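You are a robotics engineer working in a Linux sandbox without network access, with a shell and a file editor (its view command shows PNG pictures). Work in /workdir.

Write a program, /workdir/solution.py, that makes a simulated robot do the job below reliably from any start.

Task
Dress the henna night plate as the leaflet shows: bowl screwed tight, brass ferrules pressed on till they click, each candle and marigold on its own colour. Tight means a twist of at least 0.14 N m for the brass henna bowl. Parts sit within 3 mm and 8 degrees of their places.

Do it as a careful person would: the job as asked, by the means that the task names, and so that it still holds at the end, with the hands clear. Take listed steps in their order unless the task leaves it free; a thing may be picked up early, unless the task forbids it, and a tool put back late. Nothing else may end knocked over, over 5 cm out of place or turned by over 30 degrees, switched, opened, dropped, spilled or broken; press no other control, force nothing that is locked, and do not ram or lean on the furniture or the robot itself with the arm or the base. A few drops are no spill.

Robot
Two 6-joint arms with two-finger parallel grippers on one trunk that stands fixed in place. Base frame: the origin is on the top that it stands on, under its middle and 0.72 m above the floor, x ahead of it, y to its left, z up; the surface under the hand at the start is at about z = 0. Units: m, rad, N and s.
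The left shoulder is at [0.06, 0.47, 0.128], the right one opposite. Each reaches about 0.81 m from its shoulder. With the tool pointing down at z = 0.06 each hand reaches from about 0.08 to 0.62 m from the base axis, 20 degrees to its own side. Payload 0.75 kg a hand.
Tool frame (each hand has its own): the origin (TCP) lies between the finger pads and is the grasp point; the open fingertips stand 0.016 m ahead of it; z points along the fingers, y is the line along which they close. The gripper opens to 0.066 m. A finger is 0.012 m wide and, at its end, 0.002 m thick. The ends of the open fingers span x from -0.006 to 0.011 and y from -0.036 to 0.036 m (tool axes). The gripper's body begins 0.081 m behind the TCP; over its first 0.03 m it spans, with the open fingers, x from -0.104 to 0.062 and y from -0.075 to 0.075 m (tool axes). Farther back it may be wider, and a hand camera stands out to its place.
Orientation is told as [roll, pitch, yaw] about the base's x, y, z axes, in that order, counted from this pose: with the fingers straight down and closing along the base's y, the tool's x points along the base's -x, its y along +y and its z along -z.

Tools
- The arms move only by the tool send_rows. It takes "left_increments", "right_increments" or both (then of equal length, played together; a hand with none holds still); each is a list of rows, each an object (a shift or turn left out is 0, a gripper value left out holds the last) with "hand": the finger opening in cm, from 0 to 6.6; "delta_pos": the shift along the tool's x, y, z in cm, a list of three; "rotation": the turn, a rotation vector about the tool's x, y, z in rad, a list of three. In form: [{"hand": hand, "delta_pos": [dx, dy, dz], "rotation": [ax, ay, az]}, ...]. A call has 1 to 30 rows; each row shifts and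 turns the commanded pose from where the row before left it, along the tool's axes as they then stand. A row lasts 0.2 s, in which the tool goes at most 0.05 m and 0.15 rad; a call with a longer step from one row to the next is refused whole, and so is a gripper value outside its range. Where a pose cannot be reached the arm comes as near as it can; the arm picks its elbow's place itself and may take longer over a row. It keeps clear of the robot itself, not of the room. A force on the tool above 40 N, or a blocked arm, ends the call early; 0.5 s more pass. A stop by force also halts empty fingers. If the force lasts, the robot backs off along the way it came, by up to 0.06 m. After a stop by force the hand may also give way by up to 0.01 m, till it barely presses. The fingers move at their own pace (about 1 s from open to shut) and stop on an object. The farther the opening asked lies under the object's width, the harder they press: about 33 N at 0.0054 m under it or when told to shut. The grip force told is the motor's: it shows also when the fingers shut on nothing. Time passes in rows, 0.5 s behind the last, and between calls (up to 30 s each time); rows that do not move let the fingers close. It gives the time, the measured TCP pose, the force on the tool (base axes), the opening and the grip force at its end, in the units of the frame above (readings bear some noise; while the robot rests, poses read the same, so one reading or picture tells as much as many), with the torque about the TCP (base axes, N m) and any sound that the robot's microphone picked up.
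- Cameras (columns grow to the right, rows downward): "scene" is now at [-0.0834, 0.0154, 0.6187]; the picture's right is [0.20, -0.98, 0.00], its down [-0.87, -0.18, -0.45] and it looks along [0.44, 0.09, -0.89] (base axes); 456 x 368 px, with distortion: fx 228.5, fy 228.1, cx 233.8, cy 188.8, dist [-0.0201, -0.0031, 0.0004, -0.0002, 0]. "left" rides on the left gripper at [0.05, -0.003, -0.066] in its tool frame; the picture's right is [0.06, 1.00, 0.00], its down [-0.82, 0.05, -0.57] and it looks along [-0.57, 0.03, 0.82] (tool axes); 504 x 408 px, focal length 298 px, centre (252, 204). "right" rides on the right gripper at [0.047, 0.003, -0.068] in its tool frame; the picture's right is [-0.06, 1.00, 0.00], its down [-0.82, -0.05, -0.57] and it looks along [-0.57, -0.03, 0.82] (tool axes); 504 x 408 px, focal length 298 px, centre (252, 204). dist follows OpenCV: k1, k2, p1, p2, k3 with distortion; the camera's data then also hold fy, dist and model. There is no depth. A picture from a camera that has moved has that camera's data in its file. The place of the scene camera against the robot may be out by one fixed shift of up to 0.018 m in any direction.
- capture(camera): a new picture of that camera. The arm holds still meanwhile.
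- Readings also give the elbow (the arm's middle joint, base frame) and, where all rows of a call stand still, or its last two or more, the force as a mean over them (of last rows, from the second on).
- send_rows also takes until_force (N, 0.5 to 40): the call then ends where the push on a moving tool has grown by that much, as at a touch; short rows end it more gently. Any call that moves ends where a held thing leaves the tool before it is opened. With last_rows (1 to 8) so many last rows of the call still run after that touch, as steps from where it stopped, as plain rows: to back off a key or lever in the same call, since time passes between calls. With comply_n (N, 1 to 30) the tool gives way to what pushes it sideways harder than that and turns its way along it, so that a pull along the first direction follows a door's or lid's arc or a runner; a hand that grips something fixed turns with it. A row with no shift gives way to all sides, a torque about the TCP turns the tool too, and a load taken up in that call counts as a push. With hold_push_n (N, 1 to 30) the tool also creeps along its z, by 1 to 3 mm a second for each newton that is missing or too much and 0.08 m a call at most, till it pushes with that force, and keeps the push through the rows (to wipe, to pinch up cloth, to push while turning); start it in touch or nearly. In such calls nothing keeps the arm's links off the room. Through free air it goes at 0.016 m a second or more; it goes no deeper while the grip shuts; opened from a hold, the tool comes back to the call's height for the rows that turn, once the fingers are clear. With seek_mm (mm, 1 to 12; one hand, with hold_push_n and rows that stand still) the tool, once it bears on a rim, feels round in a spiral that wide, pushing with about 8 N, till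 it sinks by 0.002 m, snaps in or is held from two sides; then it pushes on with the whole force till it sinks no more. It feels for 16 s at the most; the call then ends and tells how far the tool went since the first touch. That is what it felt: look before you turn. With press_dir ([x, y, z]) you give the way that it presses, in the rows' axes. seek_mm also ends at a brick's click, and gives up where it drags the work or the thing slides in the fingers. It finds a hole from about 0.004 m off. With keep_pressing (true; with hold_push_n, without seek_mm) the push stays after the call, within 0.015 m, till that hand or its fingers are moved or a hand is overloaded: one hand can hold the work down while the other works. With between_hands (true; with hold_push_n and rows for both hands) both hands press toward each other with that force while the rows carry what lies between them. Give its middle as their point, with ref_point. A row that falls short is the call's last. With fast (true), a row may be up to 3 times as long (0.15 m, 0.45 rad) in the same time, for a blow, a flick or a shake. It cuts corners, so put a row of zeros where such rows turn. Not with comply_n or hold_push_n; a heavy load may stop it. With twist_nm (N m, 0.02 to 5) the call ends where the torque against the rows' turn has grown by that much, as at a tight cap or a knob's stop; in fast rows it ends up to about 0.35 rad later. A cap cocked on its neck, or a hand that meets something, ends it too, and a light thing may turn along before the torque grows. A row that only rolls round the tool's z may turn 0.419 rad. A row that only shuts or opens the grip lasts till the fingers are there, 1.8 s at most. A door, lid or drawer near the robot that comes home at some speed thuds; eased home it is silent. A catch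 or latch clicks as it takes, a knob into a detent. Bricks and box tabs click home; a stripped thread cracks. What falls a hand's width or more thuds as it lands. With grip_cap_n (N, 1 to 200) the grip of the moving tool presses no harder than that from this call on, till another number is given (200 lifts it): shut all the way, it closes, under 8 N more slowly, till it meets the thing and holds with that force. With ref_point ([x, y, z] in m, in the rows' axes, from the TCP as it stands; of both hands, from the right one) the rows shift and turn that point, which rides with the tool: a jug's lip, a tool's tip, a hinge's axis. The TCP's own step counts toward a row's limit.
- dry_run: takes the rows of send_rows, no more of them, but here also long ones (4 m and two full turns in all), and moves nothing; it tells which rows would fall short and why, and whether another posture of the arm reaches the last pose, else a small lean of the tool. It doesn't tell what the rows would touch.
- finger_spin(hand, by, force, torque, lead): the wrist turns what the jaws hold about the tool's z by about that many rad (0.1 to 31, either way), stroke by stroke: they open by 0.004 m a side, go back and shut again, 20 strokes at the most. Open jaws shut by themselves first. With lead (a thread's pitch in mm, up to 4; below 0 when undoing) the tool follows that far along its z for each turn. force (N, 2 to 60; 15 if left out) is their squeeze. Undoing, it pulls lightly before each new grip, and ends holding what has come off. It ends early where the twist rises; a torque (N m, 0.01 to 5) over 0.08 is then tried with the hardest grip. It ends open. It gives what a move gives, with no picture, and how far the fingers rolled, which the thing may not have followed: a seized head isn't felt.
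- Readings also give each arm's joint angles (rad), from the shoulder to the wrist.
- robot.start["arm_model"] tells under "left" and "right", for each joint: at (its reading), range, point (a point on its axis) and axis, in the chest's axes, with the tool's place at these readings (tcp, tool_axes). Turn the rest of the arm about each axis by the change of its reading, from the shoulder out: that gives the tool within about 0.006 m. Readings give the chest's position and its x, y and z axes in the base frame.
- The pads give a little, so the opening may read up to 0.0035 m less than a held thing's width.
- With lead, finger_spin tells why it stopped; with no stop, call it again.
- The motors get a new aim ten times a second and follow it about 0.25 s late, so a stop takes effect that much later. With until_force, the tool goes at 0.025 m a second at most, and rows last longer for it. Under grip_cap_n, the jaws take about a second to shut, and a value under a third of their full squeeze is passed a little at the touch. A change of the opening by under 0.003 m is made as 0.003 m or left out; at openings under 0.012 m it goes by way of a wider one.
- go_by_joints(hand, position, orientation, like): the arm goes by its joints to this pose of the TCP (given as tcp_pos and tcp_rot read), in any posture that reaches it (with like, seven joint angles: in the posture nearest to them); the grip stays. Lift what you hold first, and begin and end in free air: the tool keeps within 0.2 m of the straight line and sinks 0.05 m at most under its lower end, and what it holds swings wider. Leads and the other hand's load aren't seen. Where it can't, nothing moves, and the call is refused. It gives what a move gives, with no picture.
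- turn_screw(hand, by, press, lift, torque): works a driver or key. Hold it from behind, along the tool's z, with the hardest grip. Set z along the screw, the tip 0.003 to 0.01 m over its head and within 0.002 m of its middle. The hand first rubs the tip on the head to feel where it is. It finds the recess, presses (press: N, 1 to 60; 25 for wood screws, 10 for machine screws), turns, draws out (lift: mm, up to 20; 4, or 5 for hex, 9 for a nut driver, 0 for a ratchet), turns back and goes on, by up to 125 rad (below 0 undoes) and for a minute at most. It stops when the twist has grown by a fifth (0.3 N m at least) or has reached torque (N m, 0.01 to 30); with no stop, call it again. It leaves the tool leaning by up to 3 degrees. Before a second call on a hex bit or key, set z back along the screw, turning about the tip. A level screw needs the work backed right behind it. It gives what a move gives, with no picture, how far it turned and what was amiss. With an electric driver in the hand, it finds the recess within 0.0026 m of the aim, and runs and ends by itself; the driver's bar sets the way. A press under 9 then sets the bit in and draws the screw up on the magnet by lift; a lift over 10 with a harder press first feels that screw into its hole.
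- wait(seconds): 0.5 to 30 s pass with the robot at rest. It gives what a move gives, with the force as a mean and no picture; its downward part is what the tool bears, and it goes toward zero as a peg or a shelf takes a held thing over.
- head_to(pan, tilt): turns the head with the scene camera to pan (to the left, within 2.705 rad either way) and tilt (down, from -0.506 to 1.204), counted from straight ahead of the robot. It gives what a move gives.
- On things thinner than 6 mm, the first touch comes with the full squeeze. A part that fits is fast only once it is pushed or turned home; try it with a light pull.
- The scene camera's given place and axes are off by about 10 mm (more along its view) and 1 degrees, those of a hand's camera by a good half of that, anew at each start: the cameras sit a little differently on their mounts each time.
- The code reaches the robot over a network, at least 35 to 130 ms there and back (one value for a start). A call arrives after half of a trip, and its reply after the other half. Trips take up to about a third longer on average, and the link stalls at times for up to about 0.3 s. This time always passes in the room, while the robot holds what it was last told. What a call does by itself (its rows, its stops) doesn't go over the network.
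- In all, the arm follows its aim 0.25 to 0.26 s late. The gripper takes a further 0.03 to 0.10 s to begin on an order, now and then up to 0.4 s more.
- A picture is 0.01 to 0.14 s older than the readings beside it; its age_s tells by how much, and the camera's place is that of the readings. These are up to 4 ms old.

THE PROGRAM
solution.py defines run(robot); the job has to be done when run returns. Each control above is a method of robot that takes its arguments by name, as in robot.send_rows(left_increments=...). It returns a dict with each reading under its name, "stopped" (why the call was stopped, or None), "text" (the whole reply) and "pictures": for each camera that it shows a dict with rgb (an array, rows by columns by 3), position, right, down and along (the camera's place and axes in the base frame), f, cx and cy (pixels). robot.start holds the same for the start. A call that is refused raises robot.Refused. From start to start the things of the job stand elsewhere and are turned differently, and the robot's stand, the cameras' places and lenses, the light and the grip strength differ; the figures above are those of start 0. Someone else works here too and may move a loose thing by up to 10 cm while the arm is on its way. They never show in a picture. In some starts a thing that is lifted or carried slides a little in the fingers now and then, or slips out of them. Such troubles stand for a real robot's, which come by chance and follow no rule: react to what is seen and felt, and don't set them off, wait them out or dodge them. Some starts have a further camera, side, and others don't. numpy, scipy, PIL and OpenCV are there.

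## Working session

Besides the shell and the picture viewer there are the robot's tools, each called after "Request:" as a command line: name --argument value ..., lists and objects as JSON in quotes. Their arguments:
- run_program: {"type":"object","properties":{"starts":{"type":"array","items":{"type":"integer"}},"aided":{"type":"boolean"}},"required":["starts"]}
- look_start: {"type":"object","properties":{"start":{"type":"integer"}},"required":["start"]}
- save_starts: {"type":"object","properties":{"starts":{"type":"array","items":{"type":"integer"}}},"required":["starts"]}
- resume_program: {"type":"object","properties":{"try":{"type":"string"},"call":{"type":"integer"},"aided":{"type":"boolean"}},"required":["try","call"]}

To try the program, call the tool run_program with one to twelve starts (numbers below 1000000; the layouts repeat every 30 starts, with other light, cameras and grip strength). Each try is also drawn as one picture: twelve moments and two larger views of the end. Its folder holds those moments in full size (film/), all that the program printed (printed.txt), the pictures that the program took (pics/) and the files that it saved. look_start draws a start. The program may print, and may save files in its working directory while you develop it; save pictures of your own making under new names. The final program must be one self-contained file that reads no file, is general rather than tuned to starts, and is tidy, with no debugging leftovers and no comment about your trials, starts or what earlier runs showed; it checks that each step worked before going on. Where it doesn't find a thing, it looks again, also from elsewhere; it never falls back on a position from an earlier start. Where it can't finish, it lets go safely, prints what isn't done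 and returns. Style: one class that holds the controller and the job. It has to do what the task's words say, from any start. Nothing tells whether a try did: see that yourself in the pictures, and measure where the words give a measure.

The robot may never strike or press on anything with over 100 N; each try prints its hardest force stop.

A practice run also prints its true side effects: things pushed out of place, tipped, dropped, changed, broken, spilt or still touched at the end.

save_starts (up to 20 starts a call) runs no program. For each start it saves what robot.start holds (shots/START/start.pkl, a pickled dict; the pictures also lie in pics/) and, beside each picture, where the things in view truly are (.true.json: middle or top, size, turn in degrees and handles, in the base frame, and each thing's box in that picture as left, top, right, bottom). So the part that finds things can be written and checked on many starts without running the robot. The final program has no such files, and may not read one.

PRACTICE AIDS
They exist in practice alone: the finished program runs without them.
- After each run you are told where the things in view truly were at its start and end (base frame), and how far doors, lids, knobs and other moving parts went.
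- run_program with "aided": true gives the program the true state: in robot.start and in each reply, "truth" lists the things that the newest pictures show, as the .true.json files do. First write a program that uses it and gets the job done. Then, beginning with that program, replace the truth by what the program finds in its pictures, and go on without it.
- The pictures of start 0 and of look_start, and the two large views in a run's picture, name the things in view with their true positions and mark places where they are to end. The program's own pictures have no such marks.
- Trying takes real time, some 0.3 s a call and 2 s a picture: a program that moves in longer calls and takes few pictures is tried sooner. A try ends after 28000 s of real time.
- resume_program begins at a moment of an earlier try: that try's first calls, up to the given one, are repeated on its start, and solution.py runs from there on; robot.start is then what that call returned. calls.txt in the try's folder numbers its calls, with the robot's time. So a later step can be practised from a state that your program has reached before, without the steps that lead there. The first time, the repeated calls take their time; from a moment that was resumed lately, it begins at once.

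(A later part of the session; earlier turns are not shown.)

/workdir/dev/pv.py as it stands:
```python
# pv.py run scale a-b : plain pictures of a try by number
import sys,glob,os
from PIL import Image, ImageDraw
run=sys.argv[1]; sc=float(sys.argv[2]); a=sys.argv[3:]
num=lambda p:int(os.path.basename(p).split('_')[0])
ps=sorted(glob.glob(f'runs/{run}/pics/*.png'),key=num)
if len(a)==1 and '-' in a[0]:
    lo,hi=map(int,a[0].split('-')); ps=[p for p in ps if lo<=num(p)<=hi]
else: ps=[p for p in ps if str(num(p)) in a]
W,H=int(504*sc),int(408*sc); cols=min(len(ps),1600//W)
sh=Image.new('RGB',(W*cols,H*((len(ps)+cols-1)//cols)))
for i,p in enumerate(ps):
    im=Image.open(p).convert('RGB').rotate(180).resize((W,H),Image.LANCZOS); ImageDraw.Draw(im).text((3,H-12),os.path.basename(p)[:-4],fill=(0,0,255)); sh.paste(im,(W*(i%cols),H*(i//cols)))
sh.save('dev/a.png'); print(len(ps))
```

View /workdir/runs/037_start63/film.png

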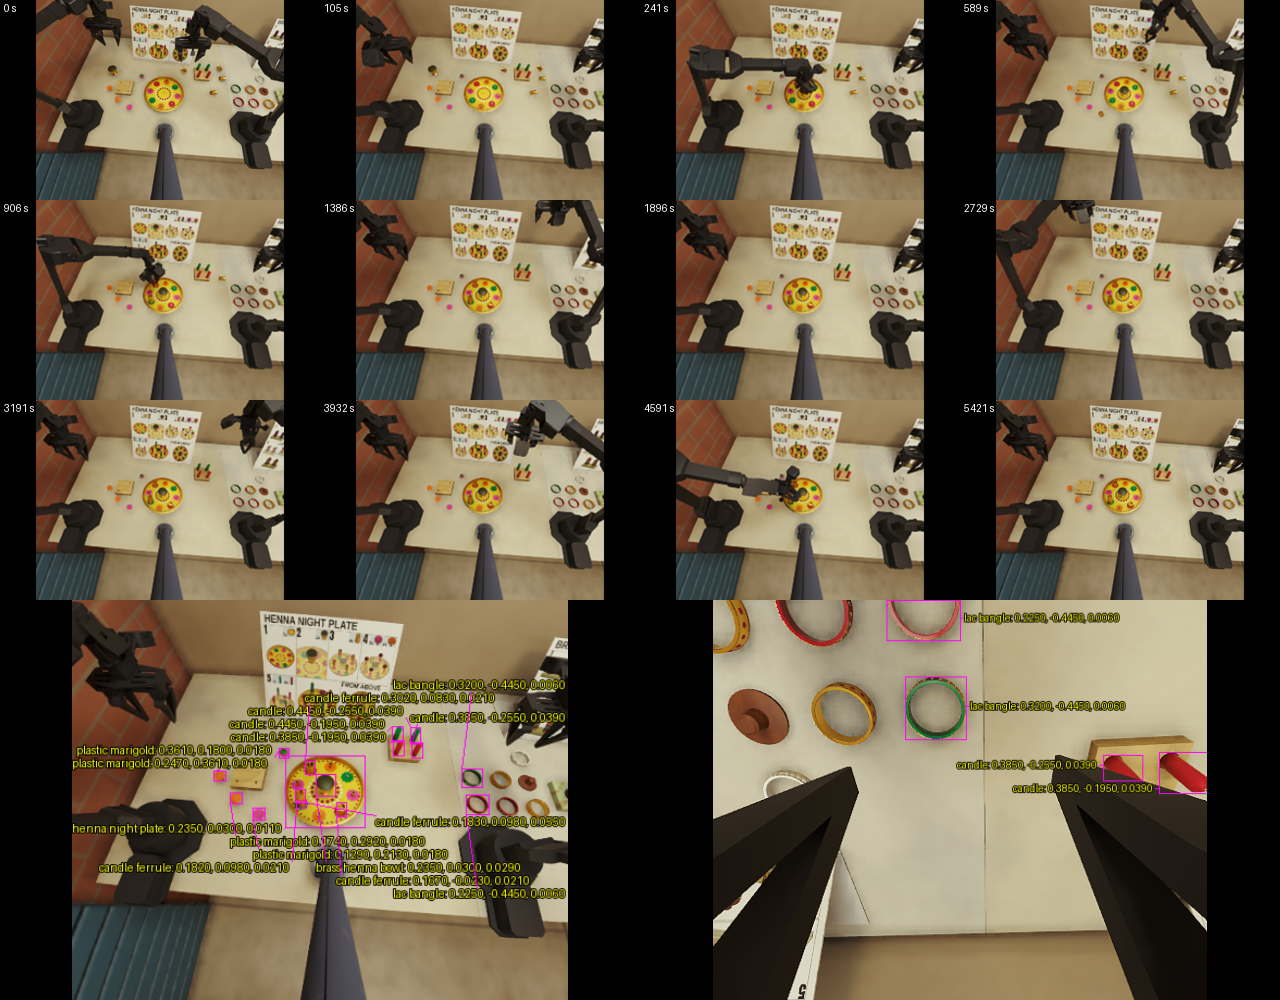

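```bash
cd /workdir && awk '$2>=520 && $2<=1400 && $4=="capture"{printf "%s@%d ",$1,$2}' runs/037_start63/calls.txt; echo; ls runs/037_start63/pics/*.png | sed 's/.*\///; s/.png//' | sort -n | awk -F_ '$1>300 && $1<1000' | tr '\n' ' '; cat dev/src/24_find.py dev/src/46_locate.py
```

```text
321@521 324@524 329@532 332@536 335@541 338@544 341@549 344@552 347@558 350@562 353@565 356@568 361@578 364@583 367@586 370@589 373@592 376@595 379@598 382@601 387@609 390@613 395@625 399@633 404@647 410@653 414@664 417@666 427@687 430@690 433@693 436@697 440@703 444@708 447@713 449@714 458@736 461@739 469@752 474@761 488@780 491@786 495@802 501@808 504@816 512@825 515@831 519@844 523@849 526@856 534@867 537@870 542@884 548@890 551@897 554@899 563@906 568@915 589@937 593@946 597@962 601@966 604@973 612@983 615@989 619@1002 624@1007 627@1015 635@1025 638@1029 644@1043 648@1048 651@1055 654@1057 663@1071 668@1078 690@1103 693@1109 696@1113 699@1117 702@1119 705@1123 708@1126 711@1133 716@1144 719@1148 722@1152 725@1157 728@1159 731@1163 734@1167 737@1171 742@1182 745@1185 748@1189 751@1192 754@1196 757@1199 760@1202 763@1208 768@1221 771@1224 774@1229 777@1232 780@1235 783@1239 786@1243 789@1246 794@1257 797@1261 800@1265 803@1268 806@1271 809@1276 812@1279 815@1283 820@1294 823@1298 826@1302 829@1306 832@1309 835@1315 838@1320 841@1323 844@1328 847@1331 852@1343 855@1348 858@1351 861@1354 864@1357 867@1362 870@1369 873@1373 878@1384 881@1389 884@1393 887@1398 
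301_left 304_left 307_left 312_left 315_left 318_left 321_left 324_left 327_left 331_left 334_left 337_left 343_right 347_right 350_right 353_right 356_right 359_right 362_right 365_right 371_left 374_left 377_left 380_left 383_left 386_left 390_left 393_left 396_left 399_left 404_right 407_right 410_right 414_right 417_right 420_right 423_right 426_right 431_left 434_left 440_right 444_right 449_right 456_right 460_right 463_right 473_left 477_left 480_left 483_left 487_left 491_left 494_left 496_left 506_left 509_left 517_left 522_left 537_right 540_right 544_right 550_right 554_right 562_right 565_right 569_right 573_right 576_right 585_right 588_right 593_left 599_left 602_left 605_left 615_left 620_left 641_right 645_right 650_right 654_right 657_right 665_right 668_right 672_right 677_right 681_right 689_right 692_right 698_left 702_left 705_left 708_left 718_left 723_left 745_left 748_left 751_left 754_left 758_left 761_left 764_left 767_left 772_right 775_right 778_right 781_right 784_right 787_right 790_right 793_right 799_left 802_left 805_left 808_left 811_left 814_left 817_left 820_left 825_right 828_right 831_right 834_right 837_right 840_right 843_right 847_right 852_left 855_left 858_left 861_left 864_left 867_left 870_left 873_left 878_right 881_right 884_right 887_right 890_right 894_right 897_right 900_right 903_right 906_right 911_left 914_left 917_left 920_left 923_left 926_left 929_left 932_left 937_right 941_right 944_right 947_right 950_right 953_right 956_right 959_right 964_left 967_left 970_left 973_left 976_left 979_left 982_left 985_left 991_right 994_right 997_right 
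    # ------------------------------------------------------------------ finding things

    def telling(self, view, colour):
        """Mask of the pixels in which this colour would betray a part: not the fingers, the leaflet or like paint."""
        if colour not in view.telling:
            known = np.zeros(view.value.shape, np.uint8)
            if self.leaflet is not None and colour != "henna":
                corners = [[0, y, z] for y in np.linspace(-0.5, 0.5, 8) for z in np.linspace(0.04, 1, 6)]
                self.paint(known, view, carry(self.leaflet, np.array(corners) * (0, *LEAFLET_SIZE)))
            for place, painted in zip(FLOWERS, FLOWER_COLOURS):
                if painted in ALIKE[colour]:
                    self.paint(known, view, carry(self.plate, place + 0.022 * RING))
                if painted in ("pink", "orange") and colour in ("brass", "orange"):
                    self.paint(known, view, carry(self.plate, place + np.r_[0.009 * RING, 0.009 * RING + 0.018 * UP]))
            for a, b in zip(RING, np.roll(RING, 1, 0)) if colour in ("brass", "orange") else ():
                self.paint(known, view, carry(self.plate, np.array([r * p + z * UP for p in (a, b) for r, z in RIM])))
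            view.telling[colour] = view.free & (known == 0)
        return view.telling[colour]

    def mosaic(self, views, points, layers):
        """Sums over the pictures, at these points, of the images that `layers` gives for each."""
        total = 0
        for view in views:
            near = np.linalg.norm(points - view.pose[:3, 3], axis=-1) < 0.56
            total = total + self.sample(np.dstack(layers(view)), self.project(view, points)) * near[..., None]
        return np.moveaxis(total, -1, 0)

    @staticmethod
    def tint(most):
        """Layers for a mosaic: how coloured each pixel is, up to `most`, and whether it is in sight."""
        return lambda view: [np.minimum(view.saturation, most) * view.free, view.free]

    def find_leaflet(self, views):
        """The leaflet's pose, from the printed plates on its white sheet."""
        rings = np.array([[[0, y + s * a * p[0], z + s * b * p[1]] for y, z, a, b in PRINTS for p in circle(8, 0.4)]
                          for s in (0.72, 1.22)])
        best, steps = np.array([0.5, 0.08, 0.0]), np.array([0.008, 0.008, 0.05])
        for counts in ((13, 32, 3), (3, 3, 3)):
            xs, ys, yaws = (b + s * np.arange(-n, n + 1) for b, s, n in zip(best, steps, counts))
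            places = np.array([[x, y, 0] for x in xs for y in ys])
            scores = []
            for yaw in yaws:
                points = places[:, None] + (rings @ (rz(yaw) @ ry(LEAFLET_LEAN)).T)[:, None]
                colour, seen = self.mosaic(views, points, self.tint(0.55))
                mean = colour / (seen + 1e-3)
                scores.append(((mean[0] - mean[1]) * np.minimum(seen.min(0), 2)).mean(1))
            i, k = np.unravel_index(np.argmax(scores), np.shape(scores))
            best, steps = np.r_[places[k, :2], yaws[i]], steps / 3
        return frame([*best[:2], 0], rz(best[2]) @ ry(LEAFLET_LEAN)) if np.max(scores) > 0.2 else None

    def find_blocks(self, views):
        """The middles of the two wooden blocks, from their edges against the paler table."""
        colour, seen = self.mosaic(views, TABLE + BLOCK_HEIGHT * UP, self.tint(0.5))
        mean, half = colour / (seen + 1e-3), round(BLOCK_SIZE / CELL / 2)
        sides = []
        for axis, size in ((0, (2 * half - 3, 3)), (1, (3, 2 * half - 3))):
            strip = cv2.blur(mean, size)
            sides += [np.roll(strip, s * (half - 2), axis) - np.roll(strip, s * (half + 4), axis) for s in (-1, 1)]
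        score = np.sort(np.clip(sides, -0.1, 0.25), 0)[:3].mean(0) + 0.2 * np.mean(sides, 0)
        score[(np.linalg.norm(TABLE - self.plate[:3, 3], axis=2) < PLATE_RADIUS + 0.04) | (TABLE[..., 0] > 0.5)
              | (cv2.erode(seen, np.ones((2 * half, 2 * half))) < 0.5)] = 0
        blocks = []
        while len(blocks) < 2 and score.max() > 0.08:
            blocks.append(TABLE.reshape(-1, 3)[score.argmax()])
            score[np.abs(TABLE - blocks[-1]).max(2) < BLOCK_SIZE] = 0
        return blocks

    def spots(self, views, part, near=None, within=0.0):
        """Points of the table over which the pictures agree on a patch of the part's colours, likeliest first."""
        form, colours = SHAPES[part.kind], set(self.colours_of(part))

        def layers(view):
            telling = self.telling(view, part.colour)
            return [sum(self.coloured(view, colour) for colour in these) * telling
                    for these in (colours, colours - {"stem"})] + [telling]

        size = 2 * round(0.75 * form.radius / CELL) + 1
        disc = cv2.getStructuringElement(cv2.MORPH_ELLIPSE, (size, size)).astype(np.float32)
        found = []
        for height in (form.heart, form.radius) if part.kind == "candle" else (form.heart,):
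            sums = self.mosaic(views, TABLE + height * UP, layers)
            every, own, seen = (cv2.filter2D(x, -1, disc / disc.sum()) for x in sums)
            share = cv2.GaussianBlur(np.minimum(every, 4 * own) / (seen + 0.3), (0, 0), 1.0)
            peak = (share > 0.3) & (share >= cv2.dilate(share, np.ones((7, 7))))
            if near is not None:
                peak &= np.linalg.norm((TABLE - near)[..., :2], axis=2) < within
            found += zip(share[peak], TABLE[peak])
        return [at for _, at in sorted(found, key=lambda item: -item[0])]

    def floor(self, kind, at):
        """Height of what a part rests on at this point."""
        if np.linalg.norm(at[:2] - self.plate[:2, 3]) < PLATE_RADIUS - 0.01:
            placed = any(np.linalg.norm((self.seat(place)[:3, 3] - at)[:2]) < 0.007
                         for place in PLACES if place.kind == kind)
            return FACE_HEIGHT + placed * BOTTOM[kind]
        return BLOCK_HEIGHT if kind != "candle" and self.on_block(at) else 0.0

    def recognise(self, views, part, at):
        """The pose near `at` in which the part fits the pictures best, and how well it does (0 to 1)."""
        form = SHAPES[part.kind]
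        at = np.r_[at[:2], self.floor(part.kind, at)]
        standing = self.resting(part.kind, at)

        def worth(view):
            ahead = (at - view.pose[:3, 3]) @ view.pose[:3, 2] > 0.05
            return self.match(view, part, standing)[0] if ahead else 0

        views = [view for area, view in sorted(zip(map(worth, views), views), key=lambda item: -item[0]) if area > 60]
        views = [view for view in views if view.side == views[0].side][:3]
        if not views:
            return standing, 0.0

        def gain(pose):
            return sum(2 * right - area for area, right in (self.match(view, part, pose) for view in views))

        def fitted(guess, tilt, lying):
            def prior(pose):
                leaning = np.arccos(np.clip(pose[2, 2], -1, 1)) - tilt if lying else pose[:2, 2]
                loose = lying and part.kind == "marigold"
                return np.r_[(self.lowest(part.kind, pose) - at[2]) / 0.002, leaning / (0.1 if loose else 0.015)]

            pose, on_edge = self.fit_part(views, part, guess, prior, (12, 9, 6, 3, 1.5))
            area, right = np.sum([self.match(view, part, pose) for view in views], 0)
            return 2 * right - area + (on_edge + (0 if tilt else 0.05)) * area, pose, on_edge * right / (area + 1)

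        fits = []
        for tilt in form.rests:
            lying = 0.1 < tilt < 3.1
            long = lying and part.kind == "candle"
            guesses = [self.resting(part.kind, at, tilt, heading) @ frame(slide * UP)
                       for heading in np.arange(12 if lying else 1) * np.pi / 6
                       for slide in (np.linspace(-0.04, 0.04, 9) if long else [0.0])]
            for guess in sorted(guesses, key=gain)[-TRIES[part.kind]:]:
                fits.append(fitted(guess, tilt, lying))
                if long:
                    fits.append(fitted(self.end_for_end(part.kind, fits[-1][1]), tilt, lying))
        _, pose, quality = max(fits, key=lambda item: item[0])
        return pose, quality

    @staticmethod
    def end_for_end(kind, pose):
        return pose @ frame(SHAPES[kind].length * UP, DOWN)

    def openness(self, view, pose):
        """Evidence that a ferrule's wide mouth is at its top (above 0) rather than at its foot (below 0)."""
        length = SHAPES["ferrule"].length
        top = (view.pose[:3, 3] - pose[:3, 3]) @ pose[:3, 2] > length / 2
        end, sign = pose[:3, 3] + top * length * pose[:3, 2], 1 if top else -1
        offset = view.pose[:3, 3] - end
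        across = 0.018 * view.focal * sign * (offset @ pose[:3, 2]) / (offset @ offset)
        pixels = self.project(view, end + np.array([0.0015, 0.0062, 0.012])[:, None, None] * (RING @ pose[:3, :3].T))
        if across < 9 or self.sample(view.free, pixels).mean() < 0.9:
            return 0.0
        middle, between, rim = np.log(np.median(self.sample(view.value, pixels), axis=1) + 5)
        return sign * np.clip((rim - between) - (between - middle), -0.6, 0.6) * min(across / 20, 1)

    # ------------------------------------------------------------------ finding one part again

    @staticmethod
    def nearer(at):
        return min(SIDES, key=lambda side: np.linalg.norm(at - SHOULDER[side]))

    def close_views(self, side, part):
        """Slanting pictures of a part from near by and from two sides; those of a ferrule look into its ends."""
        self.park(OTHER[side])
        self.open(side, OPEN)
        middle, views = self.middle(part.kind, part.pose), []
        postures = self.viewpoints(side, middle, 0.17) + self.viewpoints(side, middle, 0.23)
        eyes = np.array([carry(self.tool(side, q), self.arm[side].mount[:3, 3]) for q in postures]).reshape(-1, 3)
        distances = np.linalg.norm(eyes - middle, axis=1)
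        ways = (eyes - middle) / distances[:, None]
        worth = 0.8 * np.minimum(np.hypot(*ways.T[:2]), 0.55) - 3 * distances
        if part.kind == "ferrule":
            worth += np.abs(ways @ part.pose[:3, 2])
        while len(views) < 2 and np.isfinite(worth).any():
            best = np.argmax(worth - 0.07 * np.abs(np.array(postures) - self.joints(side)).sum(1))
            seen = self.visit(side, [postures[best]])
            worth[np.linalg.norm(ways - ways[best], axis=1) < (0.5 if seen else 0.01)] = -np.inf
            views += seen
        return views

    def inspect(self, part):
        """Measure a loose part from near by; False if it isn't just where it was looked for."""
        at = self.middle(part.kind, part.pose)
        views = self.close_views(self.nearer(at), part)
        pose, quality = self.recognise(views, part, at)
        self.say("inspect", part.kind, part.colour, at, "->", self.middle(part.kind, pose), pose[:3, 2], "q %.2f" % quality, self.true(part.kind, at))
        if quality < SURE[part.kind]:
            self.assign(views, [part], at, 0.12)
            return False
        if part.kind == "ferrule":
            kept = pose[:3, 2] @ part.pose[:3, 2]
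            evidence = sum(self.openness(view, pose) for view in views) + (abs(kept) > 0.9) * kept * part.mouth
            self.say("openness", np.round([self.openness(view, pose) for view in views], 2), round(evidence, 2))
            part.mouth = min(abs(evidence), 1.0)
            if evidence < 0:
                pose = self.end_for_end(part.kind, pose)
        part.pose = pose
        return np.linalg.norm(self.middle(part.kind, pose) - at) < 0.015

    def locate(self, part):
        """Make sure of a loose part's pose. One that has gone is looked for round about, then all over the table."""
        last = None if part.pose is None else self.middle(part.kind, part.pose)
        for attempt in range(6):
            if part.pose is None and last is not None and attempt < 2:
                points = TABLE[::5, ::5].reshape(-1, 3)
                points = points[np.linalg.norm((points - last)[:, :2], axis=1) < 0.14]
                self.assign(self.sweep(self.nearer(last), points, 0.28, 4), [part], last, 0.2)
            if part.pose is None:
                self.assign(self.sweep_table(), [part])
            if part.pose is not None and self.inspect(part):
                return
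        raise Trouble(f"the {part.colour} {part.kind} is nowhere to be seen")
```

```bash
cd /workdir && cat dev/src/60_handle.py; sed -n 40,200p dev/src/22_part.py
```

```text
    # ------------------------------------------------------------------ picking up and putting down

    def refit(self, view, part, pose, prior):
        """The better of a near and a wide search for the part's edges about this pose."""
        return max((self.fit_part([view], part, pose, prior, reaches) for reaches in ((3, 2, 1.5), (14, 8, 4, 2, 1.5))),
                   key=lambda found: found[1])

    def see_standing(self, view, part, shift=0.003, lean=0.04):
        """Correct the pose of a part that has stayed about where it was, and tell how well it fits there."""
        old, middle = part.pose, self.middle(part.kind, part.pose)
        pose, quality = self.refit(view, part, old, lambda p: np.r_[(self.middle(part.kind, p) - middle) / shift,
                                                                   (p[:3, 2] - old[:3, 2]) / lean])
        self.say("standing", part.kind, np.round(1000 * (self.middle(part.kind, pose) - middle), 1), pose[:3, 2], "q %.2f col %.2f low %.4f" % (quality, self.showing(view, part, pose), self.lowest(part.kind, pose)))
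        if quality < HELD[part.kind]:
            raise Trouble(f"the {part.kind} isn't where it was")
        part.pose = pose
        return quality

    def unmoved(self, view, part):
        """Whether the petals of a held marigold show just as they did when it was last measured."""
        if part.kind != "marigold" or part.measured_in is None:
            return False
        inner = cv2.erode(self.draw(view, part.kind, view.tool @ part.in_hand), np.ones((13, 13))) > 0
        greys = (np.log(v.rgb.sum(2) + 15) for v in (view, part.measured_in))
        details = [(cv2.GaussianBlur(grey, (0, 0), 1.2) - cv2.GaussianBlur(grey, (0, 0), 5))[inner] for grey in greys]
        return np.corrcoef(details)[0, 1] > 0.7

    def fit_held(self, view, part):
        """The held part's pose in this picture and how well it fits. The pads leave it free only in their plane."""
        old, point = part.in_hand, SHAPES[part.kind].grip * UP
        pinched, fresh = carry(old, point), part.measured_in is None
        slack, play = (4, 0.003) if fresh else (1, PLAY[part.kind])

        def prior(pose, at=pinched, play=0.003):
            new = inverse(view.tool) @ pose
            return np.r_[(carry(new, point) - at) / [play, 0.0003 * slack, play],
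                         (new[:3, 2] - old[:3, 2]) / [0.12, 0.01 * slack, 0.12]]

        def slipped(swing, slide, reaches=(9, 4, 2, 1.5)):
            at = pinched + slide * old[:3, 2]
            start = view.tool @ frame(at, ry(swing)) @ frame(-pinched) @ old
            return self.fit_part([view], part, start, lambda pose: prior(pose, at, play), reaches)

        def worth(found):
            flaw = np.clip(self.blemish(view, found[0]) / 100 - 0.12, 0, 0.2) if part.kind == "candle" else 0
            return found[1] - flaw - 0.004 * np.sum(prior(found[0]) ** 2)

        return max([slipped(0, 0, (3, 2, 1.5))] + [slipped(*slip) for slip in SLIPS], key=worth)

    def see_held(self, side, insist=True):
        """Measure how the part sits in the fingers; returns the picture.

        Where the picture doesn't show it well, the part is taken to sit as before, unless the caller insists.
        """
        part, view = self.arm[side].held, self.look(side)
        if view.opening < WIDTH[part.kind]:
            raise Trouble(f"the {part.kind} has left the hand")
        if not self.unmoved(view, part):
            pose, quality = self.fit_held(view, part)
            self.say("held", part.kind, np.round(1000 * carry(inverse(view.tool) @ pose, SHAPES[part.kind].grip * UP), 1), np.round((inverse(view.tool) @ pose)[:3, 2], 3), "q %.2f" % quality, "op", view.opening)
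            if quality > HELD[part.kind]:
                part.in_hand, part.measured_in = inverse(view.tool) @ pose, view
            elif insist:
                raise Trouble(f"the {part.kind} isn't properly in the hand")
        part.pose = view.tool @ part.in_hand
        return view

    def back_off(self, side, way, distance):
        q = self.backed_off(side, self.tool(side), way, distance)
        if q is None:
            raise NoWay("the arm can't back off")
        self.slide(side, self.tool(side, q), 0.012)

    def pick(self, part, grip):
        """Grip a part as planned and lift it."""
        side, kind, tool = grip.side, part.kind, grip.tool
        in_hand, part.span = inverse(tool) @ part.pose, grip.span
        self.park(OTHER[side])
        self.open(side, part.span)
        self.travel(side, self.backed_off(side, tool, -tool[:3, 2], 0.045))
        self.see_standing(self.look(side), part)
        tool = self.tool_for(in_hand, part.pose, tool)
        self.slide(side, tool, 0.012)
        self.settle(side, tool, tries=2)
        self.state(side, "at")
        opening = self.grip(side, 0.0, SQUEEZE[kind])
        self.state(side, "shut")
        if not WIDTH[kind] < opening < part.span - 0.004:
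            raise Trouble(f"the fingers missed the {kind}")
        part.in_hand = inverse(self.tool(side)) @ part.pose
        part.in_hand[1, 3] -= carry(part.in_hand, SHAPES[kind].grip * UP)[1]
        self.arm[side].held, part.measured_in = part, None
        self.back_off(side, UP, 0.04 if kind == "candle" else 0.02)
        self.see_held(side)

    @staticmethod
    def tool_for(in_hand, pose, like):
        """The tool's pose, turned as little as may be from `like`, that gives a held part this foot and axis."""
        axes = like[:3, :3]
        for _ in range(3):
            axes = turn(np.cross(axes @ in_hand[:3, 2], pose[:3, 2])) @ axes
        return frame(pose[:3, 3] - axes @ in_hand[:3, 3], axes)

    def bring_over(self, side, pose, height, cost_of):
        """Carry the held part to that height over a pose, with the hand turned the handiest way."""
        part, room = self.arm[side].held, self.room(side, alone=True)
        tools = [pose @ frame(0, rz(spin)) @ inverse(part.in_hand) for spin in np.arange(72) * np.pi / 36]
        costs = [cost_of(room, side, tool, part.span) for tool in tools]
        goals = [(cost, self.backed_off(side, tool, UP, height))
                 for cost, tool in zip(costs, tools) if cost is not None]
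        goals = [(cost + 0.02 * np.abs(q - self.joints(side)).sum(), q) for cost, q in goals if q is not None]
        if not goals:
            raise NoWay(f"the {part.kind} can't be put there in this grip")
        self.travel(side, min(goals, key=lambda goal: goal[0])[1])

    def lower(self, side, pose, pace=0.01, **options):
        """Move the held part straight to a pose; returns the tool's goal."""
        tool = self.tool_for(self.arm[side].held.in_hand, pose, self.tool(side))
        self.slide(side, tool, pace, **options)
        return tool

    def let_go(self, side):
        """Open the fingers and draw them back."""
        part = self.arm[side].held
        part.pose = self.tool(side) @ part.in_hand
        self.open(side, part.span)
        self.arm[side].held = None
        self.back_off(side, -self.tool(side)[:3, 2], 0.045)

    def set_down(self, side, pose):
        """Put the held part on the table."""
        part = self.arm[side].held
        for _ in range(3):
            axis = part.in_hand[:3, 2]
            self.bring_over(side, pose, 0.025, self.grasp_cost)
            self.see_held(side, insist=False)
            if np.linalg.norm(part.in_hand[:3, 2] - axis) < 0.06:
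                break
        self.lower(side, shifted(pose, 0.005 * UP))
        self.state(side, "near")
        self.lower(side, shifted(pose, -0.003 * UP), 0.004, touching=True)
        self.state(side, "down")
        self.let_go(side)

    def showing(self, view, part, pose):
        """The share of the part's place in the picture that has its colour, whatever else may have it too."""
        own = np.array([None] + self.colours_of(part)) == part.colour
        area = own[self.draw(view, part.kind, pose)] & view.free
        return self.coloured(view, part.colour)[area].sum() / (area.sum() + 1)

    @staticmethod
    def colours_of(part):
        form = SHAPES[part.kind]
        return [form.painted.get(i, part.colour) for i in range(len(form.profile) - 1)]

    def outline(self, view, kind, pose):
        """Points of the part's outline in its own frame, and their outward normals in the picture."""
        profile = self.bare(kind, pose)
        eye = carry(inverse(pose), view.pose[:3, 3])
        (radii, heights), (widen, rise) = profile[:-1].T, np.diff(profile, axis=0).T
        ring = circle(64)
        facing = rise[:, None] * (ring @ eye - radii[:, None]) - (widen * (eye[2] - heights))[:, None]
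        i, k = np.nonzero(facing[:-1] * facing[1:] < 0)
        points, tangents = [ring[k] * radii[i + 1, None] + UP * heights[i + 1, None]], [np.cross(UP, ring[k])]
        for i in np.flatnonzero(rise > 0):
            cosine = (radii[i] + widen[i] / rise[i] * (eye[2] - heights[i])) / (np.hypot(*eye[:2]) + 1e-9)
            count = int(np.hypot(widen[i], rise[i]) / 0.0013) + 1
            for sign in (-1, 1) if abs(cosine) < 1 else ():
                out = rz(np.arctan2(eye[1], eye[0]) + sign * np.arccos(cosine))[:, 0]
                along = widen[i] * out + rise[i] * UP
                points.append(radii[i] * out + heights[i] * UP + (np.arange(count)[:, None] + 0.5) / count * along)
                tangents.append(np.tile(unit(along), (count, 1)))
        points, tangents = np.concatenate(points), np.concatenate(tangents)
        pixels = self.project(view, carry(pose, points))
        normals = (self.project(view, carry(pose, points + 1e-5 * tangents)) - pixels)[:, ::-1] * [1, -1]
        normals /= np.linalg.norm(normals, axis=1, keepdims=True) + 1e-12
        inside = self.sample(self.draw(view, kind, pose) > 0, pixels + np.array([-2, 2])[:, None, None] * normals) > 0.5
        keep = inside[0] != inside[1]
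        return points[keep], (normals * np.where(inside[0], 1, -1)[:, None])[keep]

    def edges(self, view, pose, points, normals, inside, reach):
        """Search along the normals for where the image `inside` falls off or, without one, for any sharp edge.

        Returns the points that are in sight, their normals, the pixels found and how clear each edge is.
        """
        if not len(points):
            return points, normals, normals, np.zeros(0)
        steps = np.arange(-reach - 3, reach + 3.1, 0.5)
        lines = self.project(view, carry(pose, points))[:, None] + steps[:, None] * normals[:, None]
        rgb, window = self.sample(view.rgb, lines), np.lib.stride_tricks.sliding_window_view
        slope = np.linalg.norm(rgb[:, 2:] - rgb[:, :-2], axis=2)[:, 4:-4]
        drop = (np.minimum(slope[:, 1:-1] / 15 - 0.6, 0.8) if inside is None
                else window(self.sample(inside, lines), 13, axis=1) @ np.r_[[0.2] * 5, 0, 0, 0, [-0.2] * 5])
        strength = (np.minimum(np.sqrt(slope), slope / 4)[:, 1:-1] * (0.25 + np.clip(drop, -0.24, 1))
                    * np.exp(-0.5 * (steps[6:-6] / reach) ** 2))
        peaks = (slope[:, 1:-1] >= slope[:, 2:]) & (slope[:, 1:-1] > slope[:, :-2])
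        i, k = np.arange(len(points)), (strength * peaks).argmax(1)
        a, b, c = (slope[i, k + d] for d in range(3))
        found = lines[i, k + 6] + 0.25 * np.clip((c - a) / (2 * b - a - c + 1e-6), -1, 1)[:, None] * normals
        clear = np.minimum(b / 15, 1) * np.clip(0.3 + 0.9 * drop[i, k], 0, 1) * peaks[i, k]
        seen = window(self.sample(view.free, lines), 13, axis=1)[i, k].min(1) > 0.9
        return points[seen], normals[seen], found[seen], clear[seen]

    def part_edges(self, view, part, pose, reach):
        """The edges of a part.

        From above, the bowl's wall mirrors the table, but the inside of its rim is clear. A candle in the hand
        is seen at so flat an angle that it loses its colour towards its edges.
        """
        if part.kind == "candle" and part is self.arm[view.side].held:
            return self.edges(view, pose, *self.outline(view, part.kind, pose), None, reach)
        top, found = carry(pose, SHAPES[part.kind].length * UP), []
        steep = unit(view.pose[:3, 3] - top) @ pose[:3, 2] if part.kind == "bowl" else 0.0
        if steep > 0.2:
            pixels = self.project(view, carry(pose, BOWL_RIM))
            normals = (np.roll(pixels, 1, 0) - np.roll(pixels, -1, 0))[:, ::-1] * [1, -1]
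            normals /= np.linalg.norm(normals, axis=1, keepdims=True) + 1e-12
            found.append(self.edges(view, pose, BOWL_RIM, normals, -1.5 * np.log(view.value + 5), reach))
        if steep < 0.75:
            inside = sum(self.coloured(view, colour) for colour in set(self.colours_of(part)) - {"henna"})
            found.append(self.edges(view, pose, *self.outline(view, part.kind, pose), inside, reach))
        return [np.concatenate(columns) for columns in zip(*found)]

    def fit_part(self, views, part, pose, prior, reaches=(8, 4, 2, 1.5)):
        """Move the part's outline onto its edges in the pictures.

        `prior` gives, for a pose, what else is known as misses in standard deviations. Returns the pose and the
        share of the visible outline that lies on an edge.
        """
        for reach in reaches:
            found = [(view, *self.part_edges(view, part, pose, reach)) for view in views]

            def misses(x):
                moved = nudged(pose, np.r_[x, 0])
                return np.concatenate([((self.project(view, carry(moved, points)) - pixels) * normals).sum(1)
                                       for view, points, normals, pixels, _ in found])

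            weights = np.concatenate([item[4] for item in found])
            step = np.zeros(5)
            for _ in range(2):
                trust = np.sqrt(weights / (1 + (misses(step) / (0.35 * reach)) ** 2)) / 1.5
                step = fit(lambda x: np.r_[trust * misses(x), prior(nudged(pose, np.r_[x, 0]))],
                           [0.01] * 3 + [0.3] * 2, 2)
            on_edge = ((np.abs(misses(step)) < 1.2) * weights).sum() / (len(weights) + 10)
            pose = nudged(pose, np.r_[step, 0])
        return pose, on_edge

    def blemish(self, view, pose):
        """The sharpest change of colour down the lower end of a candle at this pose. True wax shows none."""
        eye = carry(inverse(pose), view.pose[:3, 3])
        front = SHAPES["candle"].radius * RING[np.arange(-3, 4)] @ rz(np.arctan2(eye[1], eye[0])).T
        rings = front + np.arange(0.002, 0.028, 0.001)[:, None, None] * UP
        colours = self.sample(view.rgb, self.project(view, carry(pose, rings))).mean(1)
        return np.linalg.norm(colours[2:] - colours[:-2], axis=1).max()

    @staticmethod
    def lowest(kind, pose):
        """Height of the part's lowest point."""
        radii, heights = SHAPES[kind].profile.T
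        return pose[2, 3] + (heights * pose[2, 2] - radii * np.hypot(*pose[:2, 2])).min()

    @staticmethod
    def middle(kind, pose):
        return pose[:3, 3] + SHAPES[kind].heart * pose[:3, 2]

    def resting(self, kind, at, tilt=0.0, heading=0.0):
        """The pose of a part that rests over the point `at`, its top tilted towards the heading."""
        pose = frame(at, rz(heading) @ ry(tilt))
        pose[:3, 3] -= SHAPES[kind].heart * pose[:3, 2]
        return shifted(pose, (at[2] - self.lowest(kind, pose)) * UP)
```

```bash
cd /workdir && python3 dev/pv.py 037_start63 0.52 420-620 && cp dev/a.png dev/b.png && python3 dev/pv.py 037_start63 0.52 620-770; cat dev/src/44_survey.py
```

```text
41
27

    # ------------------------------------------------------------------ surveying the table

    def in_sight(self, side, q, points):
        """Which points the camera shows from near by, steeply and clear of the open fingers."""
        camera = self.tool(side, q) @ self.arm[side].mount
        offset = points - camera[:3, 3]
        seen, distance = offset @ camera[:3, :3], np.linalg.norm(offset, axis=1)
        u, v = (seen[:, :2] / np.maximum(seen[:, 2:], 1e-3)).T
        return ((np.abs(u) < 0.75) & (np.abs(v) < 0.6) & ((v < -0.3) | (np.abs(u) < 0.28))
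                & (distance < 0.48) & (-offset[:, 2] > 0.65 * distance))

    def sweep(self, side, points, distance, most):
        """Pictures that show as many as may be of these points twice."""
        self.park(OTHER[side])
        self.open(side, OPEN)
        room, postures = self.room(side), []
        for target in self.random.choice(points, 500):
            axes = tool_axes(self.random.uniform(-np.pi, np.pi), self.random.uniform(-0.45, 0.35))
            q = self.solve(side, self.aim(side, target, axes, distance))
            if q is not None and q[2] > 0.6 and self.clearances(room, side, q).min() > 0.025:
                postures.append(q)
        shows = np.array([self.in_sight(side, q, points) for q in postures]).reshape(-1, len(points))
        eyes = np.array([carry(self.tool(side, q), self.arm[side].mount[:3, 3]) for q in postures])
        need, chosen = np.full(len(points), 2), []
        while len(chosen) < most and len(postures) and (shows @ need**2).max() > 0.02 * len(points):
            best = (shows @ need**2).argmax()
            chosen.append(postures[best])
            need = np.maximum(need - shows[best], 0)
            shows[np.linalg.norm(eyes - eyes[best], axis=1) < 0.2 * distance] = False
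        return self.visit(side, sorted(chosen, key=lambda q: q[5]))

    def visit(self, side, postures):
        """A picture in each of these postures that the arm can get to."""
        views = []
        for q in postures:
            try:
                self.travel(side, q)
            except NoWay:
                continue
            views.append(self.look(side))
        return views

    def sweep_table(self):
        """Pictures of the whole work place, each arm taking its own half."""
        points = TABLE[10:-20:8, 22:-18:8].reshape(-1, 3)
        for base in [np.zeros(3), *SHOULDER.values()]:
            points = points[np.linalg.norm((points - base)[:, :2], axis=1) > (0.12 if base.any() else 0.06)]
        return [view for side in SIDES
                for view in self.sweep(side, points[HANDED[side] * (points[:, 1] - 0.05) < 0.02], 0.35, 8)]

    def assign(self, views, parts, near=None, within=0.0):
        """Give each of these like parts the pose of one that the pictures show and that isn't accounted for."""
        kind, found = parts[0].kind, []
        others = [self.middle(p.kind, p.pose) for p in self.parts
                  if p.pose is not None and not any(p is x for x in parts)]
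        spots = [at for at in (self.spots(views, parts[0], near, within) if views else [])
                 if all(np.linalg.norm((at - other)[:2]) > 0.012 for other in others)]
        fits = [self.recognise(views, parts[0], at) for at in spots[:len(parts) + 6]]
        for pose, quality in sorted(fits, key=lambda item: -item[1]):
            middle = self.middle(kind, pose)
            if quality > SURE[kind] and all(np.linalg.norm(middle - other) > 0.016 for other in others):
                found.append(pose)
                others.append(middle)
        for part, pose in zip(parts, found + [None] * len(parts)):
            part.pose, part.mouth = pose, 0.0

    def survey(self):
        """Find the leaflet, the blocks and the parts; what doesn't show is looked for again from elsewhere."""
        self.parts = [SimpleNamespace(kind=kind, colour=colour, pose=None, place=None, in_hand=None, measured_in=None,
                                      span=OPEN, mouth=0.0, clicked=False, misses=0)
                      for kind, colour, count in PARTS for _ in range(count)]
        views = []
        for _ in range(3):
            views += self.sweep_table()
            self.leaflet, self.blocks = self.find_leaflet(views), self.find_blocks(views)
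            for kind, colour, _ in PARTS:
                self.assign(views, [p for p in self.parts if (p.kind, p.colour) == (kind, colour)])
            if self.leaflet is not None and len(self.blocks) == 2 and all(p.pose is not None for p in self.parts):
                break
        if self.leaflet is not None:
            half = np.array([0.2, *LEAFLET_SIZE]) / 2
            self.boxes["leaflet"] = (self.leaflet @ frame(half * [1, 0, 1]), half + 0.004)
        del self.boxes["table"]
        for i, block in enumerate(self.blocks):
            self.boxes[i] = (frame(block), np.array([BLOCK_SIZE / 2 + 0.003, BLOCK_SIZE / 2 + 0.003, BLOCK_HEIGHT]))
```

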